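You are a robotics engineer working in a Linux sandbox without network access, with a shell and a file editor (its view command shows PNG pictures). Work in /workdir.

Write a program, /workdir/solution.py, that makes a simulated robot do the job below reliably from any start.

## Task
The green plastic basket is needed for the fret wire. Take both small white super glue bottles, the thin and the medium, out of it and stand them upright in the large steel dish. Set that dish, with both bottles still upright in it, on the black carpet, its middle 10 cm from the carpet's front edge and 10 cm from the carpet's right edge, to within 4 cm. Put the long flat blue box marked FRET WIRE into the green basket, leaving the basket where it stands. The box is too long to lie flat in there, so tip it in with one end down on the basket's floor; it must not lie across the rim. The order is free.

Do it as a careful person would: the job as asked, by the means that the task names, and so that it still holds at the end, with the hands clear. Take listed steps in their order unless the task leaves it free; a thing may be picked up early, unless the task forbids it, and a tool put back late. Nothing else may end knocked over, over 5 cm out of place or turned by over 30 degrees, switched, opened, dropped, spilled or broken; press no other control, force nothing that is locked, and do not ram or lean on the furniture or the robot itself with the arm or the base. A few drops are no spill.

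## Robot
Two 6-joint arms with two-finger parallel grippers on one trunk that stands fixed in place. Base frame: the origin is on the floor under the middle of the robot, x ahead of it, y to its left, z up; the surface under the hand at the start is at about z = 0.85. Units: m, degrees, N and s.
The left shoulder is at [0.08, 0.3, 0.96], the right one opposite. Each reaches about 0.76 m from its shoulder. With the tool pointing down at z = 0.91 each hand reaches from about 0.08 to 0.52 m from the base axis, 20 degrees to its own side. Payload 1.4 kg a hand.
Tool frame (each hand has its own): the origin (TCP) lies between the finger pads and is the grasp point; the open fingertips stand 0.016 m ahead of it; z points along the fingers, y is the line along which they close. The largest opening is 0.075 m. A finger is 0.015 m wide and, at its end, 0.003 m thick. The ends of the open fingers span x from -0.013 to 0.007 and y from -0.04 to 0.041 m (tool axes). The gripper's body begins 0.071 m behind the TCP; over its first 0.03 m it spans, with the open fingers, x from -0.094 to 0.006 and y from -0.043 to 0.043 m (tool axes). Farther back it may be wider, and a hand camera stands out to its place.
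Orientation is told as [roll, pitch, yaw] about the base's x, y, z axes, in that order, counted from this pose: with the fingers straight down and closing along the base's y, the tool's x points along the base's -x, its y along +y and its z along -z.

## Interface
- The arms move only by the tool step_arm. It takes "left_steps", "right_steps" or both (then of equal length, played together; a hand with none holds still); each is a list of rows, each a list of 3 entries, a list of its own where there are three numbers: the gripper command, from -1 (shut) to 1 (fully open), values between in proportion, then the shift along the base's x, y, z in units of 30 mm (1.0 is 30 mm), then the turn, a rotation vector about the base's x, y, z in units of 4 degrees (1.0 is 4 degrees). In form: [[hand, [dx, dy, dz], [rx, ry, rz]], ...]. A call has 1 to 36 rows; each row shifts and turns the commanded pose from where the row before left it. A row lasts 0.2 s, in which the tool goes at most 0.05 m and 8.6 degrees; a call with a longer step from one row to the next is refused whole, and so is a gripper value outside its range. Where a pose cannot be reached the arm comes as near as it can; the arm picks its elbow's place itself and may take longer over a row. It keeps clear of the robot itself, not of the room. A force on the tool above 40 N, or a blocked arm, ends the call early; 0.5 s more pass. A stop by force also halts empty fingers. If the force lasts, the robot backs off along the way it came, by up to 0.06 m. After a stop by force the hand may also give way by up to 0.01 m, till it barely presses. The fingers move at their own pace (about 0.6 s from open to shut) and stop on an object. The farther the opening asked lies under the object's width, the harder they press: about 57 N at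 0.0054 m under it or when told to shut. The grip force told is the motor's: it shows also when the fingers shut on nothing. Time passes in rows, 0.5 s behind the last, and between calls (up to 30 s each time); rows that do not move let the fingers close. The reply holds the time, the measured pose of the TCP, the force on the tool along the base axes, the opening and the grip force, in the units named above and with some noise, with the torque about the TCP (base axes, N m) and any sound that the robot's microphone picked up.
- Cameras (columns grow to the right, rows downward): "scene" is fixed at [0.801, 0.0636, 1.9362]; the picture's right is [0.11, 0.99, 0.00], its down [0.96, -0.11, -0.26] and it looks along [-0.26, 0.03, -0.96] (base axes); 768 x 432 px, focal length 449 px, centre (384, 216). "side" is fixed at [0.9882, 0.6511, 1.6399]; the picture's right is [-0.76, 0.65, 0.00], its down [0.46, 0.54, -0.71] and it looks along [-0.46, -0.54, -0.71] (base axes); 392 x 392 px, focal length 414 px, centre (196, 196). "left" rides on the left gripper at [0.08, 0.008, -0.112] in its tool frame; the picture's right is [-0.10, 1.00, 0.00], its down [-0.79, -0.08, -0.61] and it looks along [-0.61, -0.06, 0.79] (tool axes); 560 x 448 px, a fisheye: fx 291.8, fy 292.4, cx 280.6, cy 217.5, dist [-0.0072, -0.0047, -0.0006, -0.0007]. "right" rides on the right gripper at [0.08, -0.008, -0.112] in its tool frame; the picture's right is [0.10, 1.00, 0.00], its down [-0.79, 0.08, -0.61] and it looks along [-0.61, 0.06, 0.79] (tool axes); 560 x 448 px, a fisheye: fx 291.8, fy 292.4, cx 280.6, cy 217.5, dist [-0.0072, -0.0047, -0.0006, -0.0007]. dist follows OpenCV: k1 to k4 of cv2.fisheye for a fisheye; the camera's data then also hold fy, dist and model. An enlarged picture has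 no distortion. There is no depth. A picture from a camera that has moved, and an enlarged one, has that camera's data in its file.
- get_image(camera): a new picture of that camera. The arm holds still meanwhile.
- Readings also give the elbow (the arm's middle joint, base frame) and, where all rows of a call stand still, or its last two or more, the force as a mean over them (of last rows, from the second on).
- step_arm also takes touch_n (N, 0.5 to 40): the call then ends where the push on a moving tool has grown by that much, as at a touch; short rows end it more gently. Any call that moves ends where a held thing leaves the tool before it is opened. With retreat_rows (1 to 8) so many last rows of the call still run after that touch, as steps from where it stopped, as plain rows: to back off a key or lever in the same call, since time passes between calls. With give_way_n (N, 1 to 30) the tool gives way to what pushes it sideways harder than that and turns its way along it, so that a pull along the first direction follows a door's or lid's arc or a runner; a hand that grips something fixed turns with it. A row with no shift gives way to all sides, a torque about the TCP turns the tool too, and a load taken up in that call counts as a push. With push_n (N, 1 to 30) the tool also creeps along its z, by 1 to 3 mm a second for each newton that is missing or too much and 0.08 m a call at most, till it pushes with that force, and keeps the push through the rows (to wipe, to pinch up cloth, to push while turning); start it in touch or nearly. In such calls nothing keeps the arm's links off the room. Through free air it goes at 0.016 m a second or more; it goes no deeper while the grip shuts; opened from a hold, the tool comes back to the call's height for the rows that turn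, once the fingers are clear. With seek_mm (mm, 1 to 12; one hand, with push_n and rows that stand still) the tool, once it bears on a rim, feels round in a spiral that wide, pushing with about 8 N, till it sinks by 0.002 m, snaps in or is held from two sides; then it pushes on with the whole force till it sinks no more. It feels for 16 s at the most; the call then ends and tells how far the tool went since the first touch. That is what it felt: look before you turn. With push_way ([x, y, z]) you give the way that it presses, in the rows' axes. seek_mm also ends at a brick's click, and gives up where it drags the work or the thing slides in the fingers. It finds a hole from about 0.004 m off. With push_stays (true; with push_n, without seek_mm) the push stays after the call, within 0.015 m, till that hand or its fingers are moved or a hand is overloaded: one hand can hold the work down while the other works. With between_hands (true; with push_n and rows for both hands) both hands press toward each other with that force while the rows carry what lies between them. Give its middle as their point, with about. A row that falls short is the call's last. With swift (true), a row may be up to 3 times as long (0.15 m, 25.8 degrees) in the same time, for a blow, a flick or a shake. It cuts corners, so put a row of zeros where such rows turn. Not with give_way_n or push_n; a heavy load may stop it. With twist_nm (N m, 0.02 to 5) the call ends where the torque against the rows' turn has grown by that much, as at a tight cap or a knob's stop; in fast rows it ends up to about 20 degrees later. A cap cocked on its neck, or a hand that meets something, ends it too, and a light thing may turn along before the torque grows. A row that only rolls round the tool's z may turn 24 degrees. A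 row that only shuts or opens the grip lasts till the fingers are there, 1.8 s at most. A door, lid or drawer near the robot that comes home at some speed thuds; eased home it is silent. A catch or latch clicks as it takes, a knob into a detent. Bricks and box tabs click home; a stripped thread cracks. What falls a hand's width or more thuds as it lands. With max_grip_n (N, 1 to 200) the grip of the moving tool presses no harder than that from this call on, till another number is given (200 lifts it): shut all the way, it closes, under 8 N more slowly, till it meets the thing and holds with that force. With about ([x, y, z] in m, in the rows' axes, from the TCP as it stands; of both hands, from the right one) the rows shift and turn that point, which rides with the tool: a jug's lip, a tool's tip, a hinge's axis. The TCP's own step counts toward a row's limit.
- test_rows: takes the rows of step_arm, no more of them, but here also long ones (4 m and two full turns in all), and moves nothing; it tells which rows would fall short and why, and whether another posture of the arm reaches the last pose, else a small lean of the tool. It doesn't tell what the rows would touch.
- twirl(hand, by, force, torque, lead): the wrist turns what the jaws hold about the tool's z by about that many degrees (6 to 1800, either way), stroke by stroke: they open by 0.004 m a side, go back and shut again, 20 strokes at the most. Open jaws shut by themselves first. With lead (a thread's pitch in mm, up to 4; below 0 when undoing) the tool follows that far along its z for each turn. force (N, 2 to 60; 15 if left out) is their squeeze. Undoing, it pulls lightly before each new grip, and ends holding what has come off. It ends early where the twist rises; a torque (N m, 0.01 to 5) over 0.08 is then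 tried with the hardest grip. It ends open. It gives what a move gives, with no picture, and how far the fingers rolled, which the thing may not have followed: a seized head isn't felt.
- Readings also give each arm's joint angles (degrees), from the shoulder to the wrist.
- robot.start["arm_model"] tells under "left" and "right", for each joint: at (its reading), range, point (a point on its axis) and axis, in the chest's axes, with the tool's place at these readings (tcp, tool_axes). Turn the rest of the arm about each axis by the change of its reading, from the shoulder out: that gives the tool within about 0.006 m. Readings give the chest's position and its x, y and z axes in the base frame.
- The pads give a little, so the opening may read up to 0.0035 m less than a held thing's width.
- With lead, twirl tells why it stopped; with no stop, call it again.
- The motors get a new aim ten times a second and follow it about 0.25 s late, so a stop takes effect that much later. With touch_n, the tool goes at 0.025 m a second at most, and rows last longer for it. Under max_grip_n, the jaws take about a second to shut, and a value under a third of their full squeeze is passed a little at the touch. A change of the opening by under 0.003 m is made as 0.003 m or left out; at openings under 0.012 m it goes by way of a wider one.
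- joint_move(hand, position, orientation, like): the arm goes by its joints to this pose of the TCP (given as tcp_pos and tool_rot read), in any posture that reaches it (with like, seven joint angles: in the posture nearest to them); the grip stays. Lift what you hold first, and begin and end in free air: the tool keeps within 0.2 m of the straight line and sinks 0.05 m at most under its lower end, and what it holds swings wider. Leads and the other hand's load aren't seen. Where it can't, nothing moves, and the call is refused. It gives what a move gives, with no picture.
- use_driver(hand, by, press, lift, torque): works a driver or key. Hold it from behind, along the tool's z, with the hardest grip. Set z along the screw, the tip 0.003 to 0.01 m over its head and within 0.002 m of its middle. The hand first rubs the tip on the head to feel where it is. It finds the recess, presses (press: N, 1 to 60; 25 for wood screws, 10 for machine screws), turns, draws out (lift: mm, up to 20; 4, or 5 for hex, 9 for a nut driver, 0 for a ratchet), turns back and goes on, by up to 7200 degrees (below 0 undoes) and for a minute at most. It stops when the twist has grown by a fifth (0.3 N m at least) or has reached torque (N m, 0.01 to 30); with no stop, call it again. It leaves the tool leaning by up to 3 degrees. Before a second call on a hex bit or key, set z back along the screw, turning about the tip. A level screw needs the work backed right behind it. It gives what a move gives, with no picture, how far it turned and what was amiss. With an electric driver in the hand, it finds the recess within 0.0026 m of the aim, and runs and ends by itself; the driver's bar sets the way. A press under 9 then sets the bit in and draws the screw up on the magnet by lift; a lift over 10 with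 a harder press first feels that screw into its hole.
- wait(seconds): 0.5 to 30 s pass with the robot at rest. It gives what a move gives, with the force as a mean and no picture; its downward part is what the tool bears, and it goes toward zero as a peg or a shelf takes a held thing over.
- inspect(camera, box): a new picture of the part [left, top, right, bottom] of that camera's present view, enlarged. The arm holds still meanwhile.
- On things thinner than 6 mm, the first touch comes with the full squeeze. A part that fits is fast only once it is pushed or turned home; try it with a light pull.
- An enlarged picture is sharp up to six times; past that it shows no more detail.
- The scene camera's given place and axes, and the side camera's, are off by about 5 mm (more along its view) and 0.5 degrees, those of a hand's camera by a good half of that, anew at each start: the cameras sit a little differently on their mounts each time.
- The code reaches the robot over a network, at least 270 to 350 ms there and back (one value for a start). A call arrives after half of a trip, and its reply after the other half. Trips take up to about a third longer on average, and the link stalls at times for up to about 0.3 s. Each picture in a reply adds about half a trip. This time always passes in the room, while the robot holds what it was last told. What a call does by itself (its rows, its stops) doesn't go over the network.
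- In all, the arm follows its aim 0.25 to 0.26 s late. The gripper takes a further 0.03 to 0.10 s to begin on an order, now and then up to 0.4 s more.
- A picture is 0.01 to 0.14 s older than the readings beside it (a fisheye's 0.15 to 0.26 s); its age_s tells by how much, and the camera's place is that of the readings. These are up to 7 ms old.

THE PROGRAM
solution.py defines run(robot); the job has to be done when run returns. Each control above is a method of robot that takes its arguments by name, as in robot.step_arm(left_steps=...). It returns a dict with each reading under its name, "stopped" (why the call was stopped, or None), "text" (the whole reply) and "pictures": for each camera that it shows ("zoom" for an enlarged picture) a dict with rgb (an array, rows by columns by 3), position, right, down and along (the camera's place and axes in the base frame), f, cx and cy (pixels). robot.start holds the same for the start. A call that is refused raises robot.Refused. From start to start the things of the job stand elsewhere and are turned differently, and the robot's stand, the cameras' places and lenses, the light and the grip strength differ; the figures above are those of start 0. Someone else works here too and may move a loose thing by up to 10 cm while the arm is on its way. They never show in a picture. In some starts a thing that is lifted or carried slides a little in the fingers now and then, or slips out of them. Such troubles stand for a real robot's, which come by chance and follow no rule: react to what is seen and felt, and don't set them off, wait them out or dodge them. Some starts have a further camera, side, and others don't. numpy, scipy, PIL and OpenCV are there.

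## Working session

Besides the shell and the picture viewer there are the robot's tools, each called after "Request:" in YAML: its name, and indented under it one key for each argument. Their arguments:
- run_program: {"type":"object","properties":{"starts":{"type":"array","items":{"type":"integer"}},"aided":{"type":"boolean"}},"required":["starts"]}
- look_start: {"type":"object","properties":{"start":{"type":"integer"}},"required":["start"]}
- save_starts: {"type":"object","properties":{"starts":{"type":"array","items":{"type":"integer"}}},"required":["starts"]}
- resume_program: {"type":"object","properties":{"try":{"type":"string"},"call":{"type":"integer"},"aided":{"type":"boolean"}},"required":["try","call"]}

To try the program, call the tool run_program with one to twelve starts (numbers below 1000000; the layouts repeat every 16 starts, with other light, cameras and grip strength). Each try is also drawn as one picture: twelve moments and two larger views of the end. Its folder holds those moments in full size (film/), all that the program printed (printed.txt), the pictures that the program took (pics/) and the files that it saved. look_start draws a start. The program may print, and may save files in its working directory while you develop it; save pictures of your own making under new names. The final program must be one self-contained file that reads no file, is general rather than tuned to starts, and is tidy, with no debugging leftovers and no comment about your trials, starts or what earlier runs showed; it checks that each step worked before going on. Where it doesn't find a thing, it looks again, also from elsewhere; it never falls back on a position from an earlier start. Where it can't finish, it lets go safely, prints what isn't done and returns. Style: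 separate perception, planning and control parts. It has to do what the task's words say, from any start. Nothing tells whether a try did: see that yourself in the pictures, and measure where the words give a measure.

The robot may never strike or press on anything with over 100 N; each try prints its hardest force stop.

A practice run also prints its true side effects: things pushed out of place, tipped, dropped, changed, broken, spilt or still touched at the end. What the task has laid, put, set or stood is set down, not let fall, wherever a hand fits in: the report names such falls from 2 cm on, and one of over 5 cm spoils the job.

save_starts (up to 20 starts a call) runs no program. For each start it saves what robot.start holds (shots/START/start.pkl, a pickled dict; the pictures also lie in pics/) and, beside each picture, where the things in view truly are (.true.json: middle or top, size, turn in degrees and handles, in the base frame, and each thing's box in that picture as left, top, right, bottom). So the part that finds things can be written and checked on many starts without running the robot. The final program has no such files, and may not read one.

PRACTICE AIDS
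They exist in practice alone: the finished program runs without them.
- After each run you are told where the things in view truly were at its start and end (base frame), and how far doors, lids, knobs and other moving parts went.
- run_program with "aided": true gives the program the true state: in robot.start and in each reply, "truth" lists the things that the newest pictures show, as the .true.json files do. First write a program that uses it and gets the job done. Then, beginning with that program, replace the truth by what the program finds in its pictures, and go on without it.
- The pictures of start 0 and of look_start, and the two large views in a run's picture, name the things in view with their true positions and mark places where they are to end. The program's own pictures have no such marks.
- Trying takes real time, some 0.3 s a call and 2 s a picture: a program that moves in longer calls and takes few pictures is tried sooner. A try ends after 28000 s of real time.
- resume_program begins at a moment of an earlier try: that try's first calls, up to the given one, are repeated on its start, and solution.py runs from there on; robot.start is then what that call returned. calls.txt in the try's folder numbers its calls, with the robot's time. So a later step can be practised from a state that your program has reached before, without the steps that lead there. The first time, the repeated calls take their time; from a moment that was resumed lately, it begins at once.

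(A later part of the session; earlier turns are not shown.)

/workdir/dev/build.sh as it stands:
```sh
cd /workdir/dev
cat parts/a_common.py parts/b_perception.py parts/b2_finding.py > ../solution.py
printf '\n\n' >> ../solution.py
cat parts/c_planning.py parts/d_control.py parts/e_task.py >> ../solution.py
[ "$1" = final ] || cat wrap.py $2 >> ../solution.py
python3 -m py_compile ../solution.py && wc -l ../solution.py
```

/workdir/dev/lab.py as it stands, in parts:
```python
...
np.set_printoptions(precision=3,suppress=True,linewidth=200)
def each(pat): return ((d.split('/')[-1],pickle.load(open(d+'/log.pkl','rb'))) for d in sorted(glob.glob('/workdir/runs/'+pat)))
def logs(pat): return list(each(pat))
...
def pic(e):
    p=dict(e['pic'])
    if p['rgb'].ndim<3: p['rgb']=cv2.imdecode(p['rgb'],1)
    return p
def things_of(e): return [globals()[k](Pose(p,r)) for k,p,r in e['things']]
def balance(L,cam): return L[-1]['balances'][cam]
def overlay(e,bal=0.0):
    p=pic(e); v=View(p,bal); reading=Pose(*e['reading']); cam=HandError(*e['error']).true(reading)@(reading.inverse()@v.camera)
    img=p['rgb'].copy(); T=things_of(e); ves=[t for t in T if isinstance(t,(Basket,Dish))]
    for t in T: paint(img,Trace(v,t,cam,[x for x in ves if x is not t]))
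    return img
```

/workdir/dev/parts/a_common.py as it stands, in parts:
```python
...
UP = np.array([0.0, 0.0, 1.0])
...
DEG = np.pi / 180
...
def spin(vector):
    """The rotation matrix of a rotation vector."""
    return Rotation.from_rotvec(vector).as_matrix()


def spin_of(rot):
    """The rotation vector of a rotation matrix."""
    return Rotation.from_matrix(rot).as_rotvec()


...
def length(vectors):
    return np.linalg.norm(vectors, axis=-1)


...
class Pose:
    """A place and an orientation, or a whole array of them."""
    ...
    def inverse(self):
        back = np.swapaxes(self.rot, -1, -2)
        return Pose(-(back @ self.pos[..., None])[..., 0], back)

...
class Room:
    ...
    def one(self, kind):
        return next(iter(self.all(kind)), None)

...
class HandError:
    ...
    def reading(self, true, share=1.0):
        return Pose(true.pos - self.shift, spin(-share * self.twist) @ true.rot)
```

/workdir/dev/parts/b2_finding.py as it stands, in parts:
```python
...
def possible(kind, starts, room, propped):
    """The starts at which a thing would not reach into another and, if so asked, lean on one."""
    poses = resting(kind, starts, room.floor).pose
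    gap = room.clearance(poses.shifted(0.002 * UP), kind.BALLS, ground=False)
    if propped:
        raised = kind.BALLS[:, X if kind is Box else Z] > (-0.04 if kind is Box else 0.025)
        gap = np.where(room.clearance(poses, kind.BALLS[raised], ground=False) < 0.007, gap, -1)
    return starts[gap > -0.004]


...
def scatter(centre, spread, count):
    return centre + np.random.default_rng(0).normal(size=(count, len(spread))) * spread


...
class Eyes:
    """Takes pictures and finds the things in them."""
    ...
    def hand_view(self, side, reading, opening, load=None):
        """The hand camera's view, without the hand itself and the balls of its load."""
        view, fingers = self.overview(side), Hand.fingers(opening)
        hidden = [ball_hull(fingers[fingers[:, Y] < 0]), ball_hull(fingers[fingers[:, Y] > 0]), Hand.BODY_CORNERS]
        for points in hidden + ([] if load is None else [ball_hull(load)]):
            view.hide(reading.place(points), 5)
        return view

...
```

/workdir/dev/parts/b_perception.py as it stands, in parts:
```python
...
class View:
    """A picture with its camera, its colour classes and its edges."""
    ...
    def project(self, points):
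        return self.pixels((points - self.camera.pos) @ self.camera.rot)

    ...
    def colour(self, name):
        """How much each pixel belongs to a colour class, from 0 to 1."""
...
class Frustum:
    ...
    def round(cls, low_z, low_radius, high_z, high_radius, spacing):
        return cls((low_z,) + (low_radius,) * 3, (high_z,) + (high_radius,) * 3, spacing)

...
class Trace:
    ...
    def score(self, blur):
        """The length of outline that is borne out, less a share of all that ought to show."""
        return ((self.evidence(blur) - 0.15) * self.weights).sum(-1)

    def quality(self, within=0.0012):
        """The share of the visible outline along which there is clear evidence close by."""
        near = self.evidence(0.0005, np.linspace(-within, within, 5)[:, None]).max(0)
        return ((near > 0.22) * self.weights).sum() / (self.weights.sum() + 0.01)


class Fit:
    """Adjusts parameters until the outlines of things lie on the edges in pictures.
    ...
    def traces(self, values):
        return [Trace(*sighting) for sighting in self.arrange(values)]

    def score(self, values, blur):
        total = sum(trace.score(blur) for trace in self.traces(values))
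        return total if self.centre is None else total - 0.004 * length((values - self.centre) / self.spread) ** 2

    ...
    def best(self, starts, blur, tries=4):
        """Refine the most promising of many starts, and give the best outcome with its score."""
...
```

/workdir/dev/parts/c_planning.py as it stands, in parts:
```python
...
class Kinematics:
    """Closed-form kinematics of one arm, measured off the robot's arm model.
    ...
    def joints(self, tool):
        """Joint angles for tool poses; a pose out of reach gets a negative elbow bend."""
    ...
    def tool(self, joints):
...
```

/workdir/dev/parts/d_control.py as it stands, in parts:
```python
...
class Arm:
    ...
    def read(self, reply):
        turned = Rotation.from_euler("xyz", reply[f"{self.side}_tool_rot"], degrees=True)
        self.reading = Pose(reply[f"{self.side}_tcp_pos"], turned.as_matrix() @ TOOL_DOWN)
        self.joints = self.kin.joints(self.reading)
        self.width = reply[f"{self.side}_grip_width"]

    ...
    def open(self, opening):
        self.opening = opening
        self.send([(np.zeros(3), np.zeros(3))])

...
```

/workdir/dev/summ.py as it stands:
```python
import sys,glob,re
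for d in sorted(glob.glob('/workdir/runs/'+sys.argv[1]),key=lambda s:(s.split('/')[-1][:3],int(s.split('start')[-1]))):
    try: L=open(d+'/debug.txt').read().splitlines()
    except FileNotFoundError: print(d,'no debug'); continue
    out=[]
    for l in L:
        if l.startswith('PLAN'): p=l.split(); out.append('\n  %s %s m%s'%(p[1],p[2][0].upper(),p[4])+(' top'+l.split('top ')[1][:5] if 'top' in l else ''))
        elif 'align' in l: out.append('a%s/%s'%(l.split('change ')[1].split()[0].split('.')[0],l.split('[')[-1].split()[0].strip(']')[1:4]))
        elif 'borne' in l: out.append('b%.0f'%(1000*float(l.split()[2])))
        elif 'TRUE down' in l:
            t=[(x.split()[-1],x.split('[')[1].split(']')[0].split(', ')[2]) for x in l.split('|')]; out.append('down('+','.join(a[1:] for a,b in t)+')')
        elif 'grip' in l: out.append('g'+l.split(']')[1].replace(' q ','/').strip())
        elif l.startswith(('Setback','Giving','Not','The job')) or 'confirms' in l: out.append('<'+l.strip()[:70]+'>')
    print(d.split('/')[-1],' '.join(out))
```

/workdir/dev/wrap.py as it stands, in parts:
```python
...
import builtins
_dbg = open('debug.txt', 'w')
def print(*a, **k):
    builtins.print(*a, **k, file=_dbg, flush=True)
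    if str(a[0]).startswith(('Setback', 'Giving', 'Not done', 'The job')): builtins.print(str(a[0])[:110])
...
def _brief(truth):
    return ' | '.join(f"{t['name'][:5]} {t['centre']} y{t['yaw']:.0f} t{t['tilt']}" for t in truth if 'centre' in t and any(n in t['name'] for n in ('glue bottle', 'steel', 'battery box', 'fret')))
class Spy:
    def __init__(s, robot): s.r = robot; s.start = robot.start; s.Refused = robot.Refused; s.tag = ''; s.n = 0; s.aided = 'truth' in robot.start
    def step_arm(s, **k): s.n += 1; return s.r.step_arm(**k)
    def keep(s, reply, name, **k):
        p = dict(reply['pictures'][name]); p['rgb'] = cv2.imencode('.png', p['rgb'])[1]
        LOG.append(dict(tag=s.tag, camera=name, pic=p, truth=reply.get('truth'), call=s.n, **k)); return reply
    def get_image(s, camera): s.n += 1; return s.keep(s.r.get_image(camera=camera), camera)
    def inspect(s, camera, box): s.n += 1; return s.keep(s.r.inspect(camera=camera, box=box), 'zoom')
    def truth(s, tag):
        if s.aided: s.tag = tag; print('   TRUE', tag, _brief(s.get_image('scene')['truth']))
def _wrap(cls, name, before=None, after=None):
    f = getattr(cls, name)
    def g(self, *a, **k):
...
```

View /workdir/runs/009_start45/film.png

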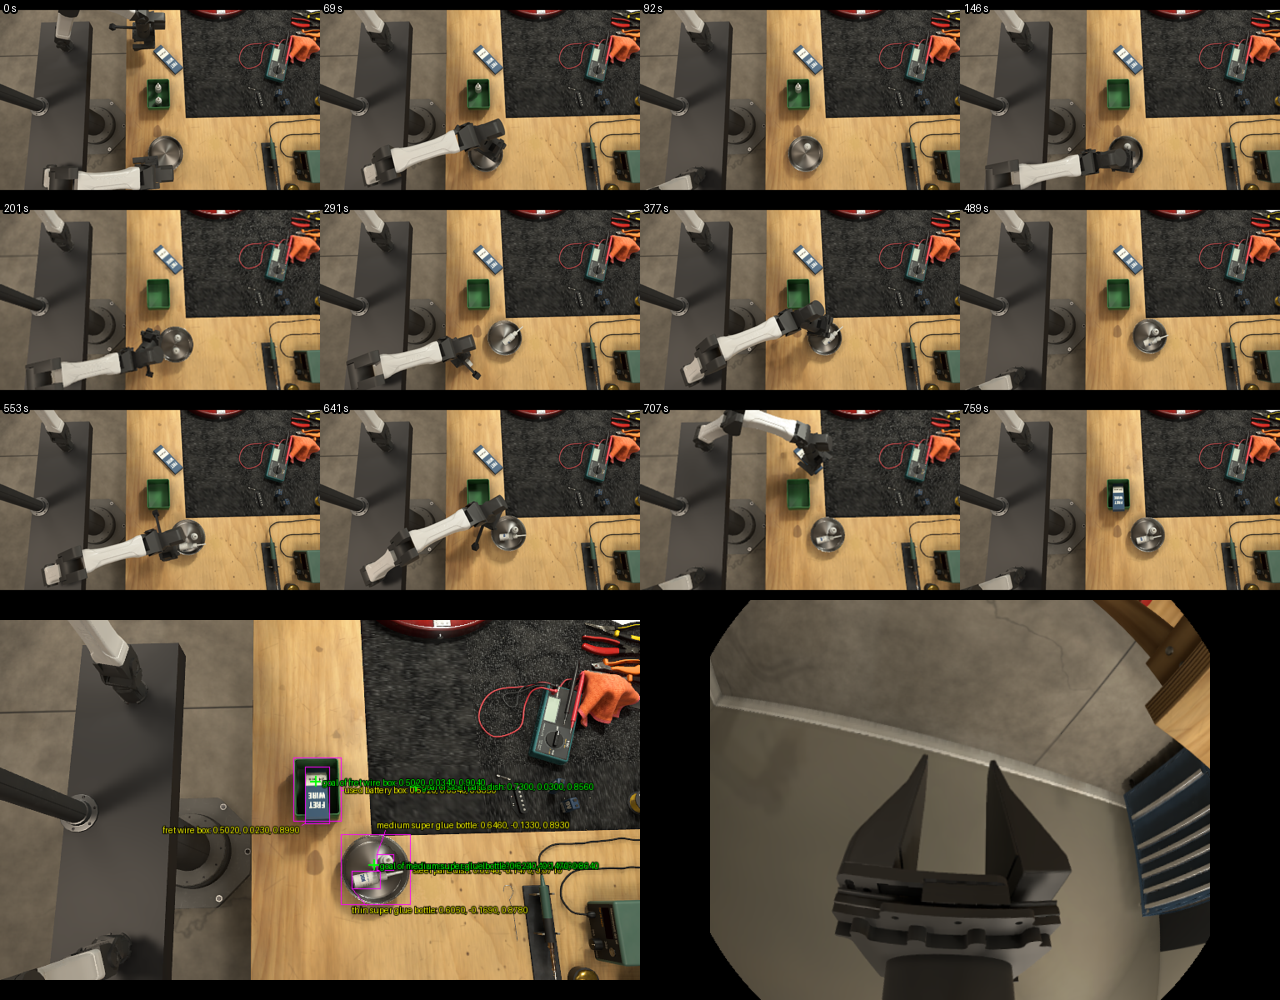

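```bash
cd /workdir; python3 - <<'E'
import re
p='dev/wrap.py'; s=open(p).read()
s=s.replace("""    def step_arm(s, **k): s.n += 1; return s.r.step_arm(**k)
""","""    def step_arm(s, **k):
        s.n += 1; r = s.r.step_arm(**k); side = 'left' if 'left_steps' in k else 'right'
        import sys
        f = sys._getframe(1); names = []
        while f and f.f_code.co_name not in ('work', 'run'):
            if f.f_code.co_name not in ('send', 'follow', 'trace', 'g'): names.append(f.f_code.co_name)
            f = f.f_back
        builtins.print(s.n, side[0], '<'.join(names[:3]), len(k[side + '_steps']), 't%.0f' % r['time_s'], np.array(r[side + '_tcp_pos']), 'w%.4f' % r[side + '_grip_width'], 'F', np.array(r[side + '_force']).round(0), (r['stopped'] or '')[:70], '#', _brief(r.get('truth') or []), file=_steps, flush=True)
        return r
""")
s=s.replace("_dbg = open('debug.txt', 'w')","_dbg = open('debug.txt', 'w'); _steps = open('steps.txt', 'w')")
open(p,'w').write(s)
p='dev/parts/b2_finding.py'; s=open(p).read()
s=s.replace('''    """The starts at which a thing would not reach into another and, if so asked, lean on one."""
''','''    """The starts at which a thing would not reach into another and, if so asked, lean on one."""
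    if len(starts) > 4000:
        return np.vstack([possible(kind, part, room, propped) for part in np.array_split(starts, 2)])
''')
open(p,'w').write(s)
E
sh dev/build.sh
```

```text
1881 ../solution.py
```

Request:
run_program:
  starts: [52,42]
  aided: true

```text
start 52: the program ran to its end; ended at 383 s after 191 calls; force stops 0; side effects: none; picture: runs/010_start52/film.png
truly, at the start (base frame, m): thin super glue bottle middle [0.452, 0.117, 0.883], turned -90.0 degrees; parts dish top [0.488, -0.188, 0.864], turned -38.0 degrees; medium super glue bottle middle [0.452, 0.057, 0.883], turned -90.0 degrees; steel parts dish middle [0.488, -0.188, 0.871], turned -38.0 degrees; black bench carpet top [0.74, 0.35, 0.856], turned -90.0 degrees; fret wire box middle [0.459, 0.398, 0.857], turned 169.0 degrees; used battery box middle [0.452, 0.087, 0.885], turned -90.0 degrees; glue nozzle cap middle [0.452, 0.117, 0.94], turned -90.0 degrees; glue nozzle cap middle [0.452, 0.057, 0.938], turned -90.0 degrees
truly, at the end (base frame, m): thin super glue bottle middle [0.682, 0.258, 0.899], turned -82.0 degrees; parts dish top [0.683, 0.232, 0.87], turned -41.0 degrees; medium super glue bottle middle [0.672, 0.203, 0.899], turned -9.0 degrees; steel parts dish middle [0.683, 0.232, 0.877], turned -41.0 degrees; black bench carpet top [0.74, 0.35, 0.856], turned -90.0 degrees; fret wire box middle [0.452, 0.076, 0.899], turned 0.0 degrees; used battery box middle [0.452, 0.087, 0.885], turned -90.0 degrees
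truly, parts that move: multimeter dial turns from 0 (shut) to 180 (open) degrees: 0 at the start, 0 to 0 on the way, 0 at the end
The job is done.

start 42: the program ran to its end; ended at 410 s after 195 calls; force stops 0; side effects: none; picture: runs/010_start42/film.png
truly, at the start (base frame, m): thin super glue bottle middle [0.452, -0.064, 0.883], turned -90.0 degrees; parts dish top [0.492, -0.374, 0.864], turned -20.0 degrees; medium super glue bottle middle [0.452, -0.124, 0.883], turned -90.0 degrees; steel parts dish middle [0.492, -0.374, 0.871], turned -20.0 degrees; black bench carpet top [0.74, 0.3, 0.856], turned -90.0 degrees; fret wire box middle [0.536, 0.145, 0.857], turned 6.0 degrees; used battery box middle [0.452, -0.094, 0.885], turned -90.0 degrees; glue nozzle cap middle [0.452, -0.124, 0.938], turned -90.0 degrees; glue nozzle cap middle [0.452, -0.064, 0.94], turned -90.0 degrees
truly, at the end (base frame, m): thin super glue bottle middle [0.672, 0.202, 0.899], turned 175.0 degrees; parts dish top [0.68, 0.175, 0.87], turned -41.0 degrees; medium super glue bottle middle [0.675, 0.143, 0.899], turned -136.0 degrees; steel parts dish middle [0.68, 0.175, 0.877], turned -41.0 degrees; black bench carpet top [0.74, 0.3, 0.856], turned -90.0 degrees; fret wire box middle [0.455, -0.105, 0.899], turned 0.0 degrees; used battery box middle [0.452, -0.094, 0.885], turned -90.0 degrees
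truly, parts that move: multimeter dial turns from 0 (shut) to 180 (open) degrees: 0 at the start, 0 to 0 on the way, 0 at the end
The job is done.
```

```bash
cd /workdir; python3 dev/summ.py '010*'; grep -n 'carry_dish\|carry<\|lower_onto' runs/010_start52/steps.txt | sed -n 22,48p | sed 's/| fret.*//' | cut -c1-260
```

```text
010_start42 
  dish R m-3.18 top0.912 a5/.96 a1/.93 b7 down(0,0,0,0,0) 
  bottle R m-0.79 a13/.91 a3/.82 a5/.96 b3 down(0,13,0,0,0) 
  bottle R m-0.12 a4/.95 a1/.75 a8/.89 b1 down(0,0,0,0,0) 
  dish L m-1.13 top0.885 a7/.88 a1/.88 b-0 down(1,1,1,0,0) 
  box L m-1.07 a1/.95 a1/.95 b5 g-2.7/0.95 a6/.9 b1 down(0,0,0,36,0) <The job is done.>
010_start52 
  dish R m-2.23 top0.872 a5/.96 a0/.97 b-4 down(0,0,4,0,0) 
  bottle L m-0.77 a11/.93 a1/.82 a4/.97 b-1 down(0,0,0,0,0) 
  bottle L m-1.18 a6/.93 a3/.68 a8/.85 b0 down(0,2,0,0,0) 
  dish L m-1.20 top0.878 a4/.85 a0/.87 b-4 down(2,2,2,0,0) 
  box L m-0.54 a15/.96 a3/.96 b2 g0.1/0.94 a12/.91 b-7 down(0,0,0,32,0) <The job is done.>
45:61 l glide<settle<lower_onto 5 t129 [ 0.402 -0.092  0.923] w0.0273 F [-3.  3. -1.]  # thin  [0.404, -0.081, 0.904] y-78 t1 | mediu [0.452, 0.057, 0.883] y-90 t0 | steel [0.411, -0.112, 0.871] y-38 t0 
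46:62 l glide<settle<lower_onto 2 t131 [ 0.404 -0.092  0.928] w0.0273 F [ 3. -3. -0.]  # thin  [0.405, -0.082, 0.908] y-79 t1 | mediu [0.452, 0.057, 0.883] y-90 t0 | steel [0.411, -0.112, 0.871] y-38 t0 
47:63 l lower_onto<set_down<move 4 t132 [ 0.402 -0.093  0.918] w0.0273 F [ 2. -3.  2.]  # thin  [0.405, -0.081, 0.898] y-79 t1 | mediu [0.452, 0.057, 0.883] y-90 t0 | steel [0.411, -0.112, 0.871] y-38 t0 
48:64 l lower_onto<set_down<move 3 t134 [ 0.402 -0.093  0.914] w0.0273 F [-0.  0.  2.]  # thin  [0.404, -0.082, 0.895] y-79 t1 | mediu [0.452, 0.057, 0.883] y-90 t0 | steel [0.411, -0.112, 0.871] y-38 t0 
49:65 l lower_onto<set_down<move 3 t135 [ 0.402 -0.094  0.912] w0.0273 F [ 0. -1.  3.]  # thin  [0.405, -0.082, 0.893] y-79 t1 | mediu [0.452, 0.057, 0.883] y-90 t0 | steel [0.411, -0.112, 0.871] y-38 t0 
50:66 l lower_onto<set_down<move 3 t136 [ 0.403 -0.096  0.912] w0.0273 F [0. 1. 4.]  # thin  [0.406, -0.084, 0.893] y-79 t0 | mediu [0.452, 0.057, 0.883] y-90 t0 | steel [0.411, -0.112, 0.871] y-38 t0 
51:67 l lower_onto<set_down<move 3 t138 [ 0.404 -0.097  0.912] w0.0273 F [ 4. -3.  6.]  # thin  [0.407, -0.085, 0.893] y-79 t0 | mediu [0.452, 0.057, 0.883] y-90 t0 | steel [0.411, -0.112, 0.871] y-38 t0 
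52:68 l lower_onto<set_down<move 3 t139 [ 0.405 -0.097  0.912] w0.0272 F [ 3. -2.  6.]  # thin  [0.408, -0.086, 0.893] y-79 t0 | mediu [0.452, 0.057, 0.883] y-90 t0 | steel [0.411, -0.112, 0.871] y-38 t0 
53:69 l lower_onto<set_down<move 4 t141 [ 0.405 -0.098  0.914] w0.0272 F [-1.  0. -1.]  # thin  [0.408, -0.086, 0.893] y-79 t0 | mediu [0.452, 0.057, 0.883] y-90 t0 | steel [0.411, -0.112, 0.871] y-38 t0 
68:93 l glide<settle<lower_onto 6 t196 [ 0.393 -0.145  0.934] w0.0279 F [-0. -0.  1.]  # thin  [0.408, -0.086, 0.893] y-79 t0 | mediu [0.394, -0.137, 0.908] y-6 t1 | steel [0.411, -0.112, 0.871] y-38 t0 
69:94 l lower_onto<set_down<move 4 t197 [ 0.393 -0.145  0.922] w0.0279 F [ 1. -2.  1.]  # thin  [0.408, -0.086, 0.893] y-79 t0 | mediu [0.394, -0.136, 0.895] y-6 t1 | steel [0.411, -0.112, 0.871] y-38 t0 
70:95 l lower_onto<set_down<move 3 t199 [ 0.393 -0.145  0.919] w0.0279 F [ 2. -5.  3.]  # thin  [0.408, -0.086, 0.893] y-79 t0 | mediu [0.394, -0.136, 0.893] y-6 t1 | steel [0.411, -0.112, 0.871] y-38 t0 
71:96 l lower_onto<set_down<move 3 t200 [ 0.394 -0.147  0.919] w0.0279 F [ 1. -4.  3.]  # thin  [0.408, -0.086, 0.893] y-79 t0 | mediu [0.395, -0.138, 0.893] y-6 t1 | steel [0.411, -0.112, 0.871] y-38 t0 
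72:97 l lower_onto<set_down<move 3 t202 [ 0.396 -0.148  0.919] w0.0279 F [ 1. -3.  4.]  # thin  [0.408, -0.086, 0.893] y-79 t0 | mediu [0.396, -0.139, 0.893] y-6 t1 | steel [0.411, -0.112, 0.871] y-38 t0 
73:98 l lower_onto<set_down<move 3 t203 [ 0.397 -0.148  0.919] w0.0279 F [ 1. -1.  4.]  # thin  [0.408, -0.086, 0.893] y-79 t0 | mediu [0.398, -0.14, 0.893] y-6 t1 | steel [0.411, -0.112, 0.871] y-38 t0 
74:99 l lower_onto<set_down<move 3 t204 [ 0.398 -0.149  0.919] w0.0279 F [ 1. -3.  5.]  # thin  [0.408, -0.086, 0.893] y-79 t0 | mediu [0.399, -0.141, 0.893] y-6 t1 | steel [0.411, -0.112, 0.871] y-38 t0 
75:100 l lower_onto<set_down<move 4 t206 [ 0.399 -0.15   0.92 ] w0.0279 F [ 0.  0. -2.]  # thin  [0.408, -0.086, 0.893] y-79 t0 | mediu [0.4, -0.142, 0.893] y-6 t2 | steel [0.411, -0.112, 0.871] y-38 t0 
87:119 l glide<settle<carry_dish 7 t250 [ 0.329 -0.107  0.896] w0.0027 F [-0.  1. -6.]  # thin  [0.399, -0.079, 0.898] y-81 t4 | mediu [0.388, -0.135, 0.895] y-8 t4 | steel [0.4, -0.104, 0.874] y-40 t4 
88:120 l glide<settle<carry_dish 6 t252 [ 0.332 -0.114  0.904] w0.0027 F [ 2. -5. -4.]  # thin  [0.402, -0.085, 0.905] y-81 t3 | mediu [0.392, -0.14, 0.904] y-8 t3 | steel [0.404, -0.11, 0.882] y-40 t3 
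89:121 l glide<settle<carry_dish 4 t253 [ 0.334 -0.114  0.906] w0.0027 F [ 0. -0. -5.]  # thin  [0.403, -0.085, 0.908] y-81 t2 | mediu [0.393, -0.141, 0.906] y-7 t2 | steel [0.405, -0.111, 0.885] y-40 t2 
90:122 l glide<settle<carry_dish 4 t255 [ 0.336 -0.117  0.912] w0.0027 F [ 1. -2. -6.]  # thin  [0.405, -0.087, 0.914] y-80 t1 | mediu [0.396, -0.143, 0.913] y-7 t1 | steel [0.407, -0.113, 0.892] y-40 t1 
91:123 l carry<carry_dish<move 13 t258 [ 0.44  -0.085  0.915] w0.0027 F [-0. -2. -4.]  # thin  [0.507, -0.057, 0.918] y-80 t1 | mediu [0.498, -0.113, 0.918] y-7 t1 | steel [0.509, -0.084, 0.896] y-39 t1 
92:124 l carry<carry_dish<move 11 t261 [ 0.519 -0.035  0.913] w0.0027 F [-8.  5. -6.]  # thin  [0.586, -0.009, 0.914] y-80 t2 | mediu [0.577, -0.064, 0.916] y-7 t2 | steel [0.588, -0.035, 0.893] y-39 t2 
93:125 l carry<carry_dish<move 11 t264 [0.573 0.033 0.913] w0.0027 F [-10.   4.  -6.]  # thin  [0.64, 0.059, 0.914] y-80 t3 | mediu [0.631, 0.003, 0.916] y-7 t3 | steel [0.642, 0.032, 0.893] y-39 t3 
94:126 l carry<carry_dish<move 11 t267 [0.6   0.122 0.911] w0.0027 F [ 9. -3. -2.]  # thin  [0.666, 0.147, 0.911] y-80 t4 | mediu [0.657, 0.091, 0.914] y-7 t4 | steel [0.668, 0.12, 0.89] y-39 t4 
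95:127 l carry<carry_dish<move 13 t271 [0.603 0.231 0.916] w0.0027 F [15. -2. -2.]  # thin  [0.669, 0.254, 0.918] y-79 t4 | mediu [0.66, 0.198, 0.922] y-6 t4 | steel [0.671, 0.227, 0.898] y-38 t4 
96:129 l glide<settle<lower_onto 3 t273 [0.601 0.235 0.905] w0.0027 F [-4. -0. -4.]  # thin  [0.668, 0.257, 0.908] y-80 t4 | mediu [0.659, 0.201, 0.912] y-7 t4 | steel [0.67, 0.229, 0.888] y-39 t4 
```

```bash
cd /workdir && cat > dev/e1.py <<'E'
exec(open('/workdir/dev/lab.py').read())
st=pickle.load(open('/workdir/shots/0/start.pkl','rb'))
K={s:Kinematics(st['arm_model'][s],np.array(st['chest position'])) for s in ('left','right')}
import re
D=[]
for name,L in each('0[01][089]_*'):
    rows=[]
    for e in L:
        if e['tag'].startswith('align') and e.get('ok'):
            r=Pose(*e['reading']); rows.append(dict(side=e['side'],q=K[e['side']].joints(r),y=np.concatenate(e['error']),kind=e['tag'][6:],w=e['width'],r=r))
    if len(rows)>6 and '47' not in name: D.append((name,rows))
pickle.dump([(n,[{k:v for k,v in r.items() if k!='r'} for r in R]) for n,R in D],open('/workdir/dev/err.pkl','wb'))
print(len(D),sum(len(r) for n,r in D))
E
ls runs | tr '\n' ' '; python3 dev/e1.py
cat > dev/e2.py <<'E'
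exec(open('/workdir/dev/lab.py').read())
from scipy.optimize import minimize
st=pickle.load(open('/workdir/shots/0/start.pkl','rb'))
K={s:Kinematics(st['arm_model'][s],np.array(st['chest position'])) for s in ('left','right')}
D=pickle.load(open('/workdir/dev/err.pkl','rb'))
def jac(k,q):
    t=k.tool(q); n=k.tool(q+1e-5*np.eye(6))
    return np.hstack([n.pos-t.pos,spin_of(n.rot@t.rot.T)]).T/1e-5, t
for n,R in D:
    for r in R:
        J,t=jac(K[r['side']],r['q']); r['J']=J; r['t']=t
        com=t.pos+t.rot@np.array([-0.02,0,-0.1]); 
        Jc=J[:3]+np.cross(J[3:].T,com-t.pos).T
        r['tau']=-Jc[2]
def design(r):
    # params: scene offset 3, scene tilt 3 (about centre), per arm 6 joints + 3 mount
    A=np.zeros((6,3+1+18)); A[:3,:3]=np.eye(3); A[:3,3]=np.cross(UP,r['t'].pos-[0.5,0,0.85]); A[5,3]=1
    o=4+9*(r['side']=='right'); A[:,o:o+6]=r['J']; A[3:,o+6:o+9]=r['t'].rot
    return A
def mean(r,p): return r['J']@(p[:6]*r['tau']+p[6:12]*np.tanh(r['tau']/0.01)*0.01)
def run(h,p,out=False):
    s=np.exp(h); nll=0; res=[]
    for n,R in D:
        P=np.diag(np.concatenate([[s[0],s[0],s[1],.008],np.tile(np.concatenate([s[2:8],[s[8]]*3]),2)])**2); x=np.zeros(22); last={}
        for i,r in enumerate(R):
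            A=design(r); same=i and R[i-1]['side']==r['side'] and R[i-1]['kind']==r['kind'] and abs(R[i-1]['q']-r['q']).max()<25*DEG
            if i+1<len(R) and R[i+1]['side']==r['side'] and R[i+1]['kind']==r['kind'] and abs(R[i+1]['q']-r['q']).max()<25*DEG: continue
            S=A@P@A.T+np.diag(np.array([s[9],s[9],s[10],s[11],s[11],s[11]])**2); v=r['y']-mean(r,p)-A@x
            m=v@np.linalg.solve(S,v); nll+=5*np.log(1+m/4)+0.5*np.linalg.slogdet(S)[1]
            G=P@A.T@np.linalg.inv(S); x=x+G@v; P=P-G@A@P
            res.append((length(v[:2]),abs(v[2]),length((r['y']-last.get(r['side'],0))[:2]),abs((r['y']-last.get(r['side'],0))[2]),r['side'] in last,n,r['kind'])); last[r['side']]=r['y']
    return res if out else nll
h0=np.log([.006,.004,.01,.01,.01,.02,.02,.02,.006,.002,.002,.015])
o=minimize(lambda z:run(z[:12],z[12:])+0.5*((z[:12]-h0)**2).sum()+0.5*((z[12:]/np.r_[[.2]*6,[1]*6])**2).sum(),np.r_[h0,np.zeros(12)],method='L-BFGS-B',options=dict(maxiter=25))
print(np.exp(o.x[:12])*1000,o.x[12:])
for nm,z in (('fit',o.x),('nomean',np.r_[o.x[:12],np.zeros(12)])):
    res=run(z[:12],z[12:],True); a=np.array([r[:4] for r in res if r[4]])*1000; b=np.array([r[:4] for r in res if not r[4]])*1000
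    print(nm,'later: model xy,z / last xy,z\n',np.percentile(a,[50,90,100],axis=0).round(1),'\nfirst\n',np.percentile(b,[50,90,100],axis=0).round(1))
print([(r[5],r[6],round(r[0]*1000)) for r in run(o.x[:12],o.x[12:],True) if r[4] and r[0]>.008])
E
time python3 dev/e2.py
```

```text
002_start0 003_start0 004_start7 005_start12 005_start7 006_start0 006_start13 006_start3 006_start4 007_start16 007_start17 007_start18 007_start20 007_start23 007_start29 008_start32 008_start33 008_start39 009_start40 009_start41 009_start42 009_start43 009_start44 009_start45 009_start46 009_start47 009_start50 009_start51 009_start52 009_start53 010_start42 010_start52 Traceback (most recent call last):
  File "/workdir/dev/e1.py", line 6, in <module>
    for name,L in each('0[01][089]_*'):
                  ~~~~^^^^^^^^^^^^^^^^
  File "<string>", line 6, in <genexpr>
FileNotFoundError: [Errno 2] No such file or directory: '/workdir/runs/009_start46/log.pkl'
Traceback (most recent call last):
  File "/workdir/dev/e2.py", line 5, in <module>
    D=pickle.load(open('/workdir/dev/err.pkl','rb'))
                  ~~~~^^^^^^^^^^^^^^^^^^^^^^^^^^^^^
FileNotFoundError: [Errno 2] No such file or directory: '/workdir/dev/err.pkl'

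real	0m0.969s
user	0m0.757s
sys	0m0.140s
```

```bash
cd /workdir && sed -i "s#for d in sorted(glob.glob('/workdir/runs/'+pat)))#for d in sorted(glob.glob('/workdir/runs/'+pat)) if glob.glob(d+'/log.pkl'))#" dev/lab.py && python3 dev/e1.py && time python3 dev/e2.py
```

```text
12 190
[10.536  3.189 12.18   6.812  7.73  23.944 25.471 40.672  4.516  2.468  1.157 13.411] [ 0.     0.028  0.005  0.242  0.162 -0.085  0.    -0.447 -0.134  0.02   0.236 -0.083]
fit later: model xy,z / last xy,z
 [[ 4.   1.2  6.8  3.3]
 [10.3  3.4 16.4  8.8]
 [19.8 10.7 24.6 16.1]] 
first
 [[10.7  4.5 11.9  2.5]
 [27.   8.1 27.8 12.1]
 [30.5  9.8 30.4 14.3]]
nomean later: model xy,z / last xy,z
 [[ 4.3  2.   6.8  3.3]
 [10.8  3.8 16.4  8.8]
 [19.9  8.3 24.6 16.1]] 
first
 [[11.2  3.2 11.9  2.5]
 [28.7 12.1 27.8 12.1]
 [30.4 15.8 30.4 14.3]]
[('008_start39', 'dish', 10), ('009_start40', 'dish', 10), ('009_start41', 'dish', 11), ('009_start41', 'box', 12), ('009_start41', 'basket', 8), ('009_start43', 'dish', 12), ('009_start43', 'dish', 9), ('009_start44', 'box', 15), ('009_start44', 'basket', 9), ('009_start45', 'dish', 15), ('009_start45', 'dish', 9), ('009_start45', 'dish', 9), ('009_start52', 'bottle', 10), ('009_start52', 'box', 10), ('009_start52', 'basket', 20), ('010_start42', 'bottle', 13), ('010_start42', 'basket', 8)]
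real	0m9.757s
user	0m10.969s
sys	0m0.067s
```

```bash
cd /workdir && cat > dev/v7.py <<'E'
exec(open('/workdir/dev/lab.py').read())
ims=[]
for name,L in each(sys.argv[1]):
    for i,e in enumerate(L):
        if e['tag']=='align basket':
            ims.append(overlay(e,balance(L,e['camera'])))
            j=[x for x in L[i:] if x['tag'] in('above','down')]
            for x in j[:2]:
                p=pic(x); v=View(p); c=v.project(np.array([0.5,-0.05,0.9])); a=p['rgb'][int(c.imag)-56:int(c.imag)+56,int(c.real)-70:int(c.real)+70]
                ims.append(cv2.resize(a,None,fx=4,fy=4,interpolation=cv2.INTER_CUBIC))
            print([(t['name'],t['centre']) for t in e['truth'] if 'fret' in t['name']])
cv2.imwrite('/workdir/pics/v.png',np.hstack(ims)[...,::-1])
E
python3 dev/v7.py 009_start44
```

```text
[('fret wire box', [0.514, -0.031, 0.964])]
```

View /workdir/pics/v.png

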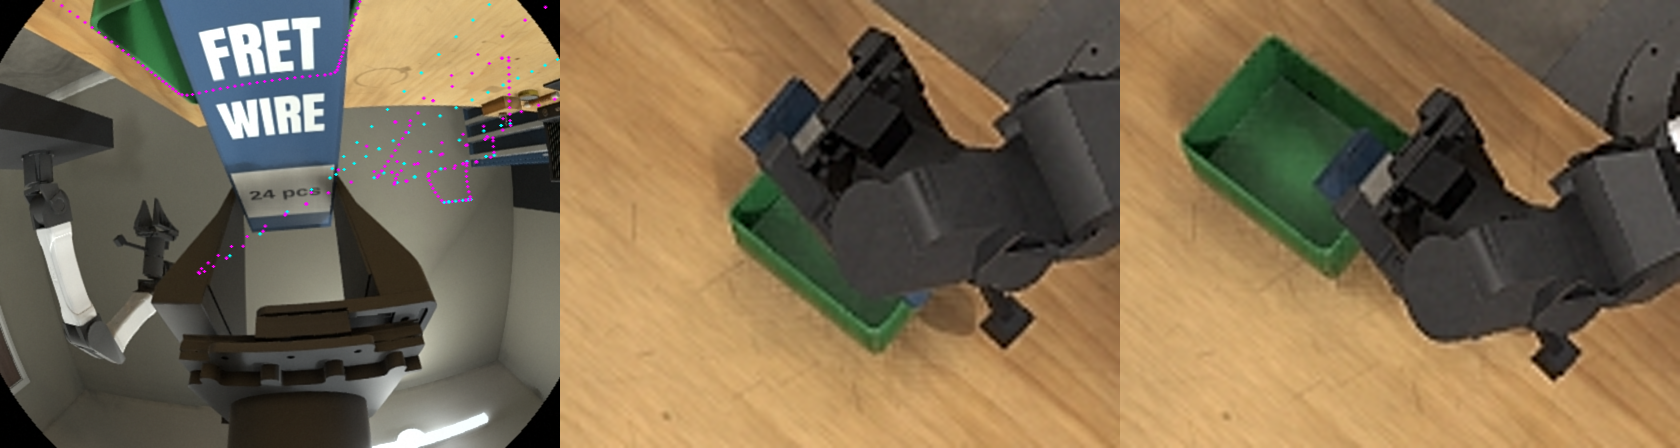

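```bash
cd /workdir && cat > dev/e3.py <<'E'
exec(open('/workdir/dev/lab.py').read())
for name,L in each('0[01][089]_*'):
    for i,e in enumerate(L):
        if e['tag']=='align basket':
            p=pic(e); reading=Pose(*e['reading']); bas=[t for t in things_of(e) if isinstance(t,Basket)][0]
            class R:
                start={'pictures':{}}
                def get_image(s,camera): return {'pictures':{camera:p}}
            ey=Eyes(R()); ey.balances=L[-1]['balances']
            v=ey.hand_view(e['side'],reading,e['width']); v.free*=(ndimage.maximum_filter(v.colour('blue'),9)<0.5)
            mount=reading.inverse()@v.camera
            def arrange(values): return [(v,bas,Pose(reading.pos+values[...,:3],spin(values[...,3:])@reading.rot)@mount,[])]
            c=np.concatenate(e['error']); sp=np.array([.02,.02,.008,.06,.06,.06]); f=Fit(arrange,sp,c); val,s=f.best(scatter(c,sp,20000),0.004,12)
            t=[t for t in e['truth'] if 'fret' in t['name']][0]
            print(name,e['ok'],(c[:3]*1000).round(),np.degrees(c[3:]).round(),'->',(val[:3]*1000).round(),np.degrees(val[3:]).round(),'s %.3f/%.3f q %.2f'%(s,f.score(c,.0007),f.traces(val)[0].quality()),'box-tcp',((t['centre']-reading.pos)@reading.rot*1000).round())
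E
python3 dev/e3.py
```

```text
Traceback (most recent call last):
  File "/workdir/dev/e3.py", line 9, in <module>
    ey=Eyes(R()); ey.balances=L[-1]['balances']
                              ~~~~~^^^^^^^^^^^^
KeyError: 'balances'
```

```bash
cd /workdir && sed -i "s/each('0\[01\]\[089\]_\*')/each('0[01][09]_*')/" dev/e3.py && python3 dev/e3.py
```

```text
009_start40 False [17.  2. -3.] [-6.  2.  4.] -> [ 15.  21. -19.] [-4.  4.  1.] s 0.112/-0.024 q 0.71 box-tcp [16.  6. 25.]
009_start41 True [  7. -22.  -8.] [ 1.  1. -1.] -> [  9. -19.  -8.] [ 1.  3. -1.] s 0.123/0.124 q 0.69 box-tcp [21.  3. 10.]
009_start43 True [  5. -16.   4.] [-0. -2. -0.] -> [  9. -20.   3.] [-0. -0.  0.] s 0.022/0.022 q 0.43 box-tcp [35.  1.  1.]
009_start44 True [ -2.  -7. -10.] [ 1.  1. -4.] -> [-1. 19. -9.] [ 1.  1. -3.] s 0.084/0.064 q 0.81 box-tcp [57.  7. -9.]
009_start45 True [  7. -13.  -7.] [ 0.  2. -0.] -> [  7. -11.  -8.] [ 2.  2. -1.] s 0.025/0.016 q 0.42 box-tcp [44.  1. -3.]
009_start51 True [-0.  8.  3.] [-2. -2. -1.] -> [-5. 13.  4.] [-1. -3. -1.] s 0.016/0.007 q 0.37 box-tcp [33.  1.  0.]
009_start52 True [-4. 24.  6.] [-1. -2. -2.] -> [-5. 23.  5.] [-0. -2. -2.] s 0.043/0.043 q 0.77 box-tcp [-55.   1.  21.]
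010_start42 True [ 5.  9. -6.] [1. 0. 2.] -> [ 5.  8. -6.] [1. 0. 2.] s 0.068/0.068 q 0.82 box-tcp [46.  2. -4.]
010_start52 True [9. 2. 1.] [ 0. -0. -2.] -> [9. 3. 1.] [ 0. -0. -2.] s 0.086/0.086 q 0.86 box-tcp [23.  3.  5.]
```

```bash
cd /workdir && cat > dev/e4.py <<'E'
# refit every logged align with a wide, neutral prior
exec(open('/workdir/dev/lab.py').read())
st=pickle.load(open('/workdir/shots/0/start.pkl','rb'))
K={s:Kinematics(st['arm_model'][s],np.array(st['chest position'])) for s in ('left','right')}
D=[]
for name,L in each('0[01][09]_*'):
    rows=[]
    for i,e in enumerate(L):
        if e['tag'].startswith('align'):
            p=pic(e); reading=Pose(*e['reading']); T=things_of(e); kind=e['tag'][6:]
            class R:
                start={'pictures':{}}
                def get_image(s,camera): return {'pictures':{camera:p}}
            ey=Eyes(R()); ey.balances=L[-1]['balances']
            v=ey.hand_view(e['side'],reading,e['width'])
            if kind=='basket': v.free*=(ndimage.maximum_filter(v.colour('blue'),9)<0.5)
            T=[t for t in T if length(t.xy-reading.pos[:2])<0.22]; ves=[t for t in T if isinstance(t,(Basket,Dish))]
            mount=reading.inverse()@v.camera
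            def arrange(values):
                cam=Pose(reading.pos+values[...,:3],spin(values[...,3:])@reading.rot)@mount
                return [(v,t,cam,[x for x in ves if x is not t]) for t in T]
            c=np.concatenate(e['error']); sp=np.array([.02,.02,.01,.12,.12,.12]); f=Fit(arrange,sp,c); val,s=f.best(np.vstack([c,scatter(c,sp/1.5,3000)]),0.004,5)
            rows.append(dict(side=e['side'],q=K[e['side']].joints(reading),y=val,kind=kind,w=e['width'],s=s,old=c))
    D.append((name,rows))
pickle.dump(D,open('/workdir/dev/err.pkl','wb'))
for n,R in D:
    if n[-2:] in('44','40'):
        for r in R: print(r['side'][0],r['kind'][:3],np.degrees(r['q']).round(),(r['y'][:3]*1000).round(),np.degrees(r['y'][3:]).round(1),'%.2f'%r['s'])
E
time python3 dev/e4.py
```

```text
l dis [-37.  37.  47.  76.  19.  87.] [ 21.  29. -13.] [-1.6  4.9  3. ] 0.40
l dis [-39.  33.  62.  58.  20.  82.] [ 22.  30. -14.] [-1.5  5.8  3. ] 0.36
l bot [-13.  29.  48.  85. -25. -61.] [ 3. 22. -4.] [-3.3  6.4  3.5] 0.51
l bot [-15.  31.  61.  67. -21. -55.] [ 4. 23. -6.] [-3.2  6.3  3.1] 0.30
l dis [  4.  25.  60.  60.  -9. -21.] [ 10.  10. -10.] [-5.6  4.7  1.5] 0.48
l bot [-18.  32.  44.  83. -24. -57.] [ 4. 24. -4.] [-2.5  7.2  3.1] 0.41
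l bot [-21.  32.  60.  62. -24. -53.] [ 6. 26. -7.] [-3.   7.1  2.8] 0.32
l dis [ 16.  21.  66.  63. -27. -48.] [ 9.  7. -6.] [-6.2  4.9 -0.1] 0.19
l dis [ 18.  -2. 106.  42. -36. -79.] [  9.   9. -10.] [-6.3  4.6  0.6] 0.33
l dis [ 14.   4. 108.  32. -34. -75.] [  9.   9. -10.] [-5.8  4.9  1.3] 0.39
l box [ 26.  26.  62.  74.   2. -11.] [17.  4. -2.] [-6.9  2.5  3.5] 0.18
l box [ 27.  29.  69.  67.   2. -14.] [17.  2. -3.] [-6.4  2.   3.6] 0.16
l bas [-26.  10.  88.  28.  23.   8.] [ 15.  20. -19.] [-3.6  4.4  0.7] 0.12
r dis [-14.  11.  84.  59.   8. -32.] [-2. -4.  6.] [-0.6  0.6  7.5] 0.36
r dis [-13.  16.  88.  48.   7. -35.] [ 0. -3.  5.] [-0.3  0.3  8.7] 0.34
r bot [18. 40. 35. 86. 30. 54.] [-5. -5.  5.] [-0.7 -1.   1.2] 0.44
r bot [21. 40. 49. 72. 31. 54.] [-4. -4.  3.] [-0.4 -0.6  1.1] 0.32
r dis [47. 39. 39. 67. -4. -7.] [-8. -3. -1.] [-1.7 -1.8  1.1] 0.50
r bot [21. 40. 38. 79. 42. 57.] [-3. -5.  3.] [-0.5 -0.8  0.9] 0.42
r bot [24. 42. 49. 65. 39. 53.] [-3. -4.  2.] [-0.6 -0.7  1.3] 0.31
r dis [ 57.  41.  42.  58. -22. -26.] [-6. -5. -2.] [-2.1 -0.4  1.8] 0.40
l dis [-33. -15. 114.  42.  -7. -41.] [-6. 10. -6.] [ 2.3  1.7 -3.6] 0.38
l dis [-35.  -7. 117.  27.  -4. -36.] [-7. 10. -8.] [ 2.9  1.8 -4.4] 0.42
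l box [-2. 32. 53. 93. 23. 87.] [ -9. -13.   4.] [-0.7  4.7 -3.1] 0.20
l box [ 2. 30. 70. 73. 26. 81.] [ -9. -16.   2.] [-0.9  5.1 -3.5] 0.16
l bas [-30.  43.  40.  54. -45. -39.] [-0. 19. -9.] [ 0.7  1.3 -3.1] 0.08
real	2m7.321s
user	1m58.856s
sys	0m6.008s
```

```bash
cd /workdir && cat > dev/e2.py <<'E'
exec(open('/workdir/dev/lab.py').read())
from scipy.optimize import minimize
st=pickle.load(open('/workdir/shots/0/start.pkl','rb'))
K={s:Kinematics(st['arm_model'][s],np.array(st['chest position'])) for s in ('left','right')}
D=pickle.load(open('/workdir/dev/err.pkl','rb'))
def jac(k,q):
    t=k.tool(q); n=k.tool(q+1e-5*np.eye(6))
    return np.hstack([n.pos-t.pos,spin_of(n.rot@t.rot.T)]).T/1e-5, t
out=[]
for n,R in D:
    keep=[]
    for i,r in enumerate(R):
        J,t=jac(K[r['side']],r['q']); r['J']=J; r['t']=t
        com=t.pos+t.rot@np.array([-0.02,0,-0.1]); r['tau']=-(J[:3]+np.cross(J[3:].T,com-t.pos).T)[2]
        if r['s']<0.06 or (i+1<len(R) and R[i+1]['side']==r['side'] and R[i+1]['kind']==r['kind'] and abs(R[i+1]['q']-r['q']).max()<25*DEG): continue
        keep.append(r)
    out.append((n,keep[:8] if '47' in n else keep))
D=out
Q0=np.radians([0,30,70,60,0,0])
def design(r):
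    B=[np.vstack([np.eye(3),np.zeros((3,3))]),np.r_[np.cross(UP,r['t'].pos-[0.5,0,0.85]),0,0,1][:,None],np.r_[r['t'].pos[:2]-[0.5,0],0,0,0,0][:,None]]
    J=r['J']; own=np.hstack([J,J*(r['q']-Q0),J*np.tanh(r['tau']/.01),J*r['tau']*10,np.vstack([np.zeros((3,3)),r['t'].rot]),np.vstack([r['t'].rot,np.zeros((3,3))]),np.vstack([np.eye(3),np.zeros((3,3))])])
    B+=[own*(r['side']=='left'),own*(r['side']=='right')]
    return np.hstack(B)
for n,R in D:
    for r in R: r['A']=design(r)
AA=[(n,np.vstack([r['A'] for r in R]),np.concatenate([r['y'] for r in R]),R) for n,R in D]
def prior(s): return np.r_[s[0],s[0],s[1],s[2],s[3],np.tile(np.r_[s[4:28],[s[28]]*3,[s[29]]*3,[s[30]]*3],2)]**2
def noise(s,k): return np.tile(np.array([s[31],s[31],s[32],s[33],s[33],s[33]])**2,k)
def nll(h):
    s=np.exp(h); P=prior(s); t=0
    for n,A,y,R in AA:
        S=(A*P)@A.T+np.diag(noise(s,len(R))); t+=0.5*y@np.linalg.solve(S,y)+0.5*np.linalg.slogdet(S)[1]
    return t
h0=np.log(np.r_[.008,.003,.008,.005,[.01]*3,[.025]*3,[.005]*6,[.003]*6,[.003]*6,.005,.002,.002,.002,.001,.01])
o=minimize(lambda h:nll(h)+0.25*((h-h0)**2).sum(),h0,method='L-BFGS-B')
s=np.exp(o.x); print('scene',s[:4]*1000,'\nconst',np.degrees(s[4:10]),'\nslope',s[10:16],'\nbacklash',np.degrees(s[16:22]),'\ncompl',np.degrees(s[22:28]),'\nmount,tool,base',s[28:31]*1000,'noise',s[31:]*1000,nll(o.x))
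res=[]
for n,A,y,R in AA:
    S=(A*prior(s))@A.T+np.diag(noise(s,len(R))); last={}
    for i,r in enumerate(R):
        k=6*i; v=y[k:k+6]-(S[k:k+6,:k]@np.linalg.solve(S[:k,:k],y[:k]) if i else 0)
        if r['side'] in last: d=r['y']-last[r['side']]; res.append((length(v[:2]),abs(v[2]),length(d[:2]),abs(d[2]),n[-2:],r['kind']))
        last[r['side']]=r['y']
print(np.percentile(np.array([r[:4] for r in res])*1000,[50,90,100],axis=0).round(1)); print([(r[4],r[5],round(r[0]*1000),round(r[2]*1000)) for r in res if max(r[0],r[2])>.014])
E
time python3 dev/e2.py
```

```text
scene [18.169  1.167  6.123 15.893] 
const [0.659 0.274 0.265 2.495 2.857 2.318] 
slope [0.011 0.004 0.003 0.003 0.003 0.01 ] 
backlash [0.172 0.142 0.139 0.141 0.094 7.171] 
compl [0.172 0.052 0.087 0.143 0.179 0.172] 
mount,tool,base [7.87  3.821 4.698] noise [ 1.607  2.162 14.311] -1945.631021159504
[[ 3.   1.8  8.5  3.9]
 [ 9.9  4.6 17.1  8.9]
 [17.7  8.8 36.2 15.7]]
[('40', 'bottle', 12, 19), ('40', 'dish', 3, 14), ('40', 'bottle', 1, 16), ('40', 'dish', 0, 19), ('40', 'basket', 4, 18), ('41', 'box', 5, 16), ('43', 'dish', 15, 16), ('43', 'bottle', 2, 15), ('43', 'dish', 5, 16), ('44', 'box', 14, 25), ('44', 'basket', 14, 36), ('45', 'dish', 18, 17), ('45', 'bottle', 1, 17), ('45', 'dish', 1, 19), ('52', 'box', 2, 15)]
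real	0m2.381s
user	0m3.612s
sys	0m0.111s
```

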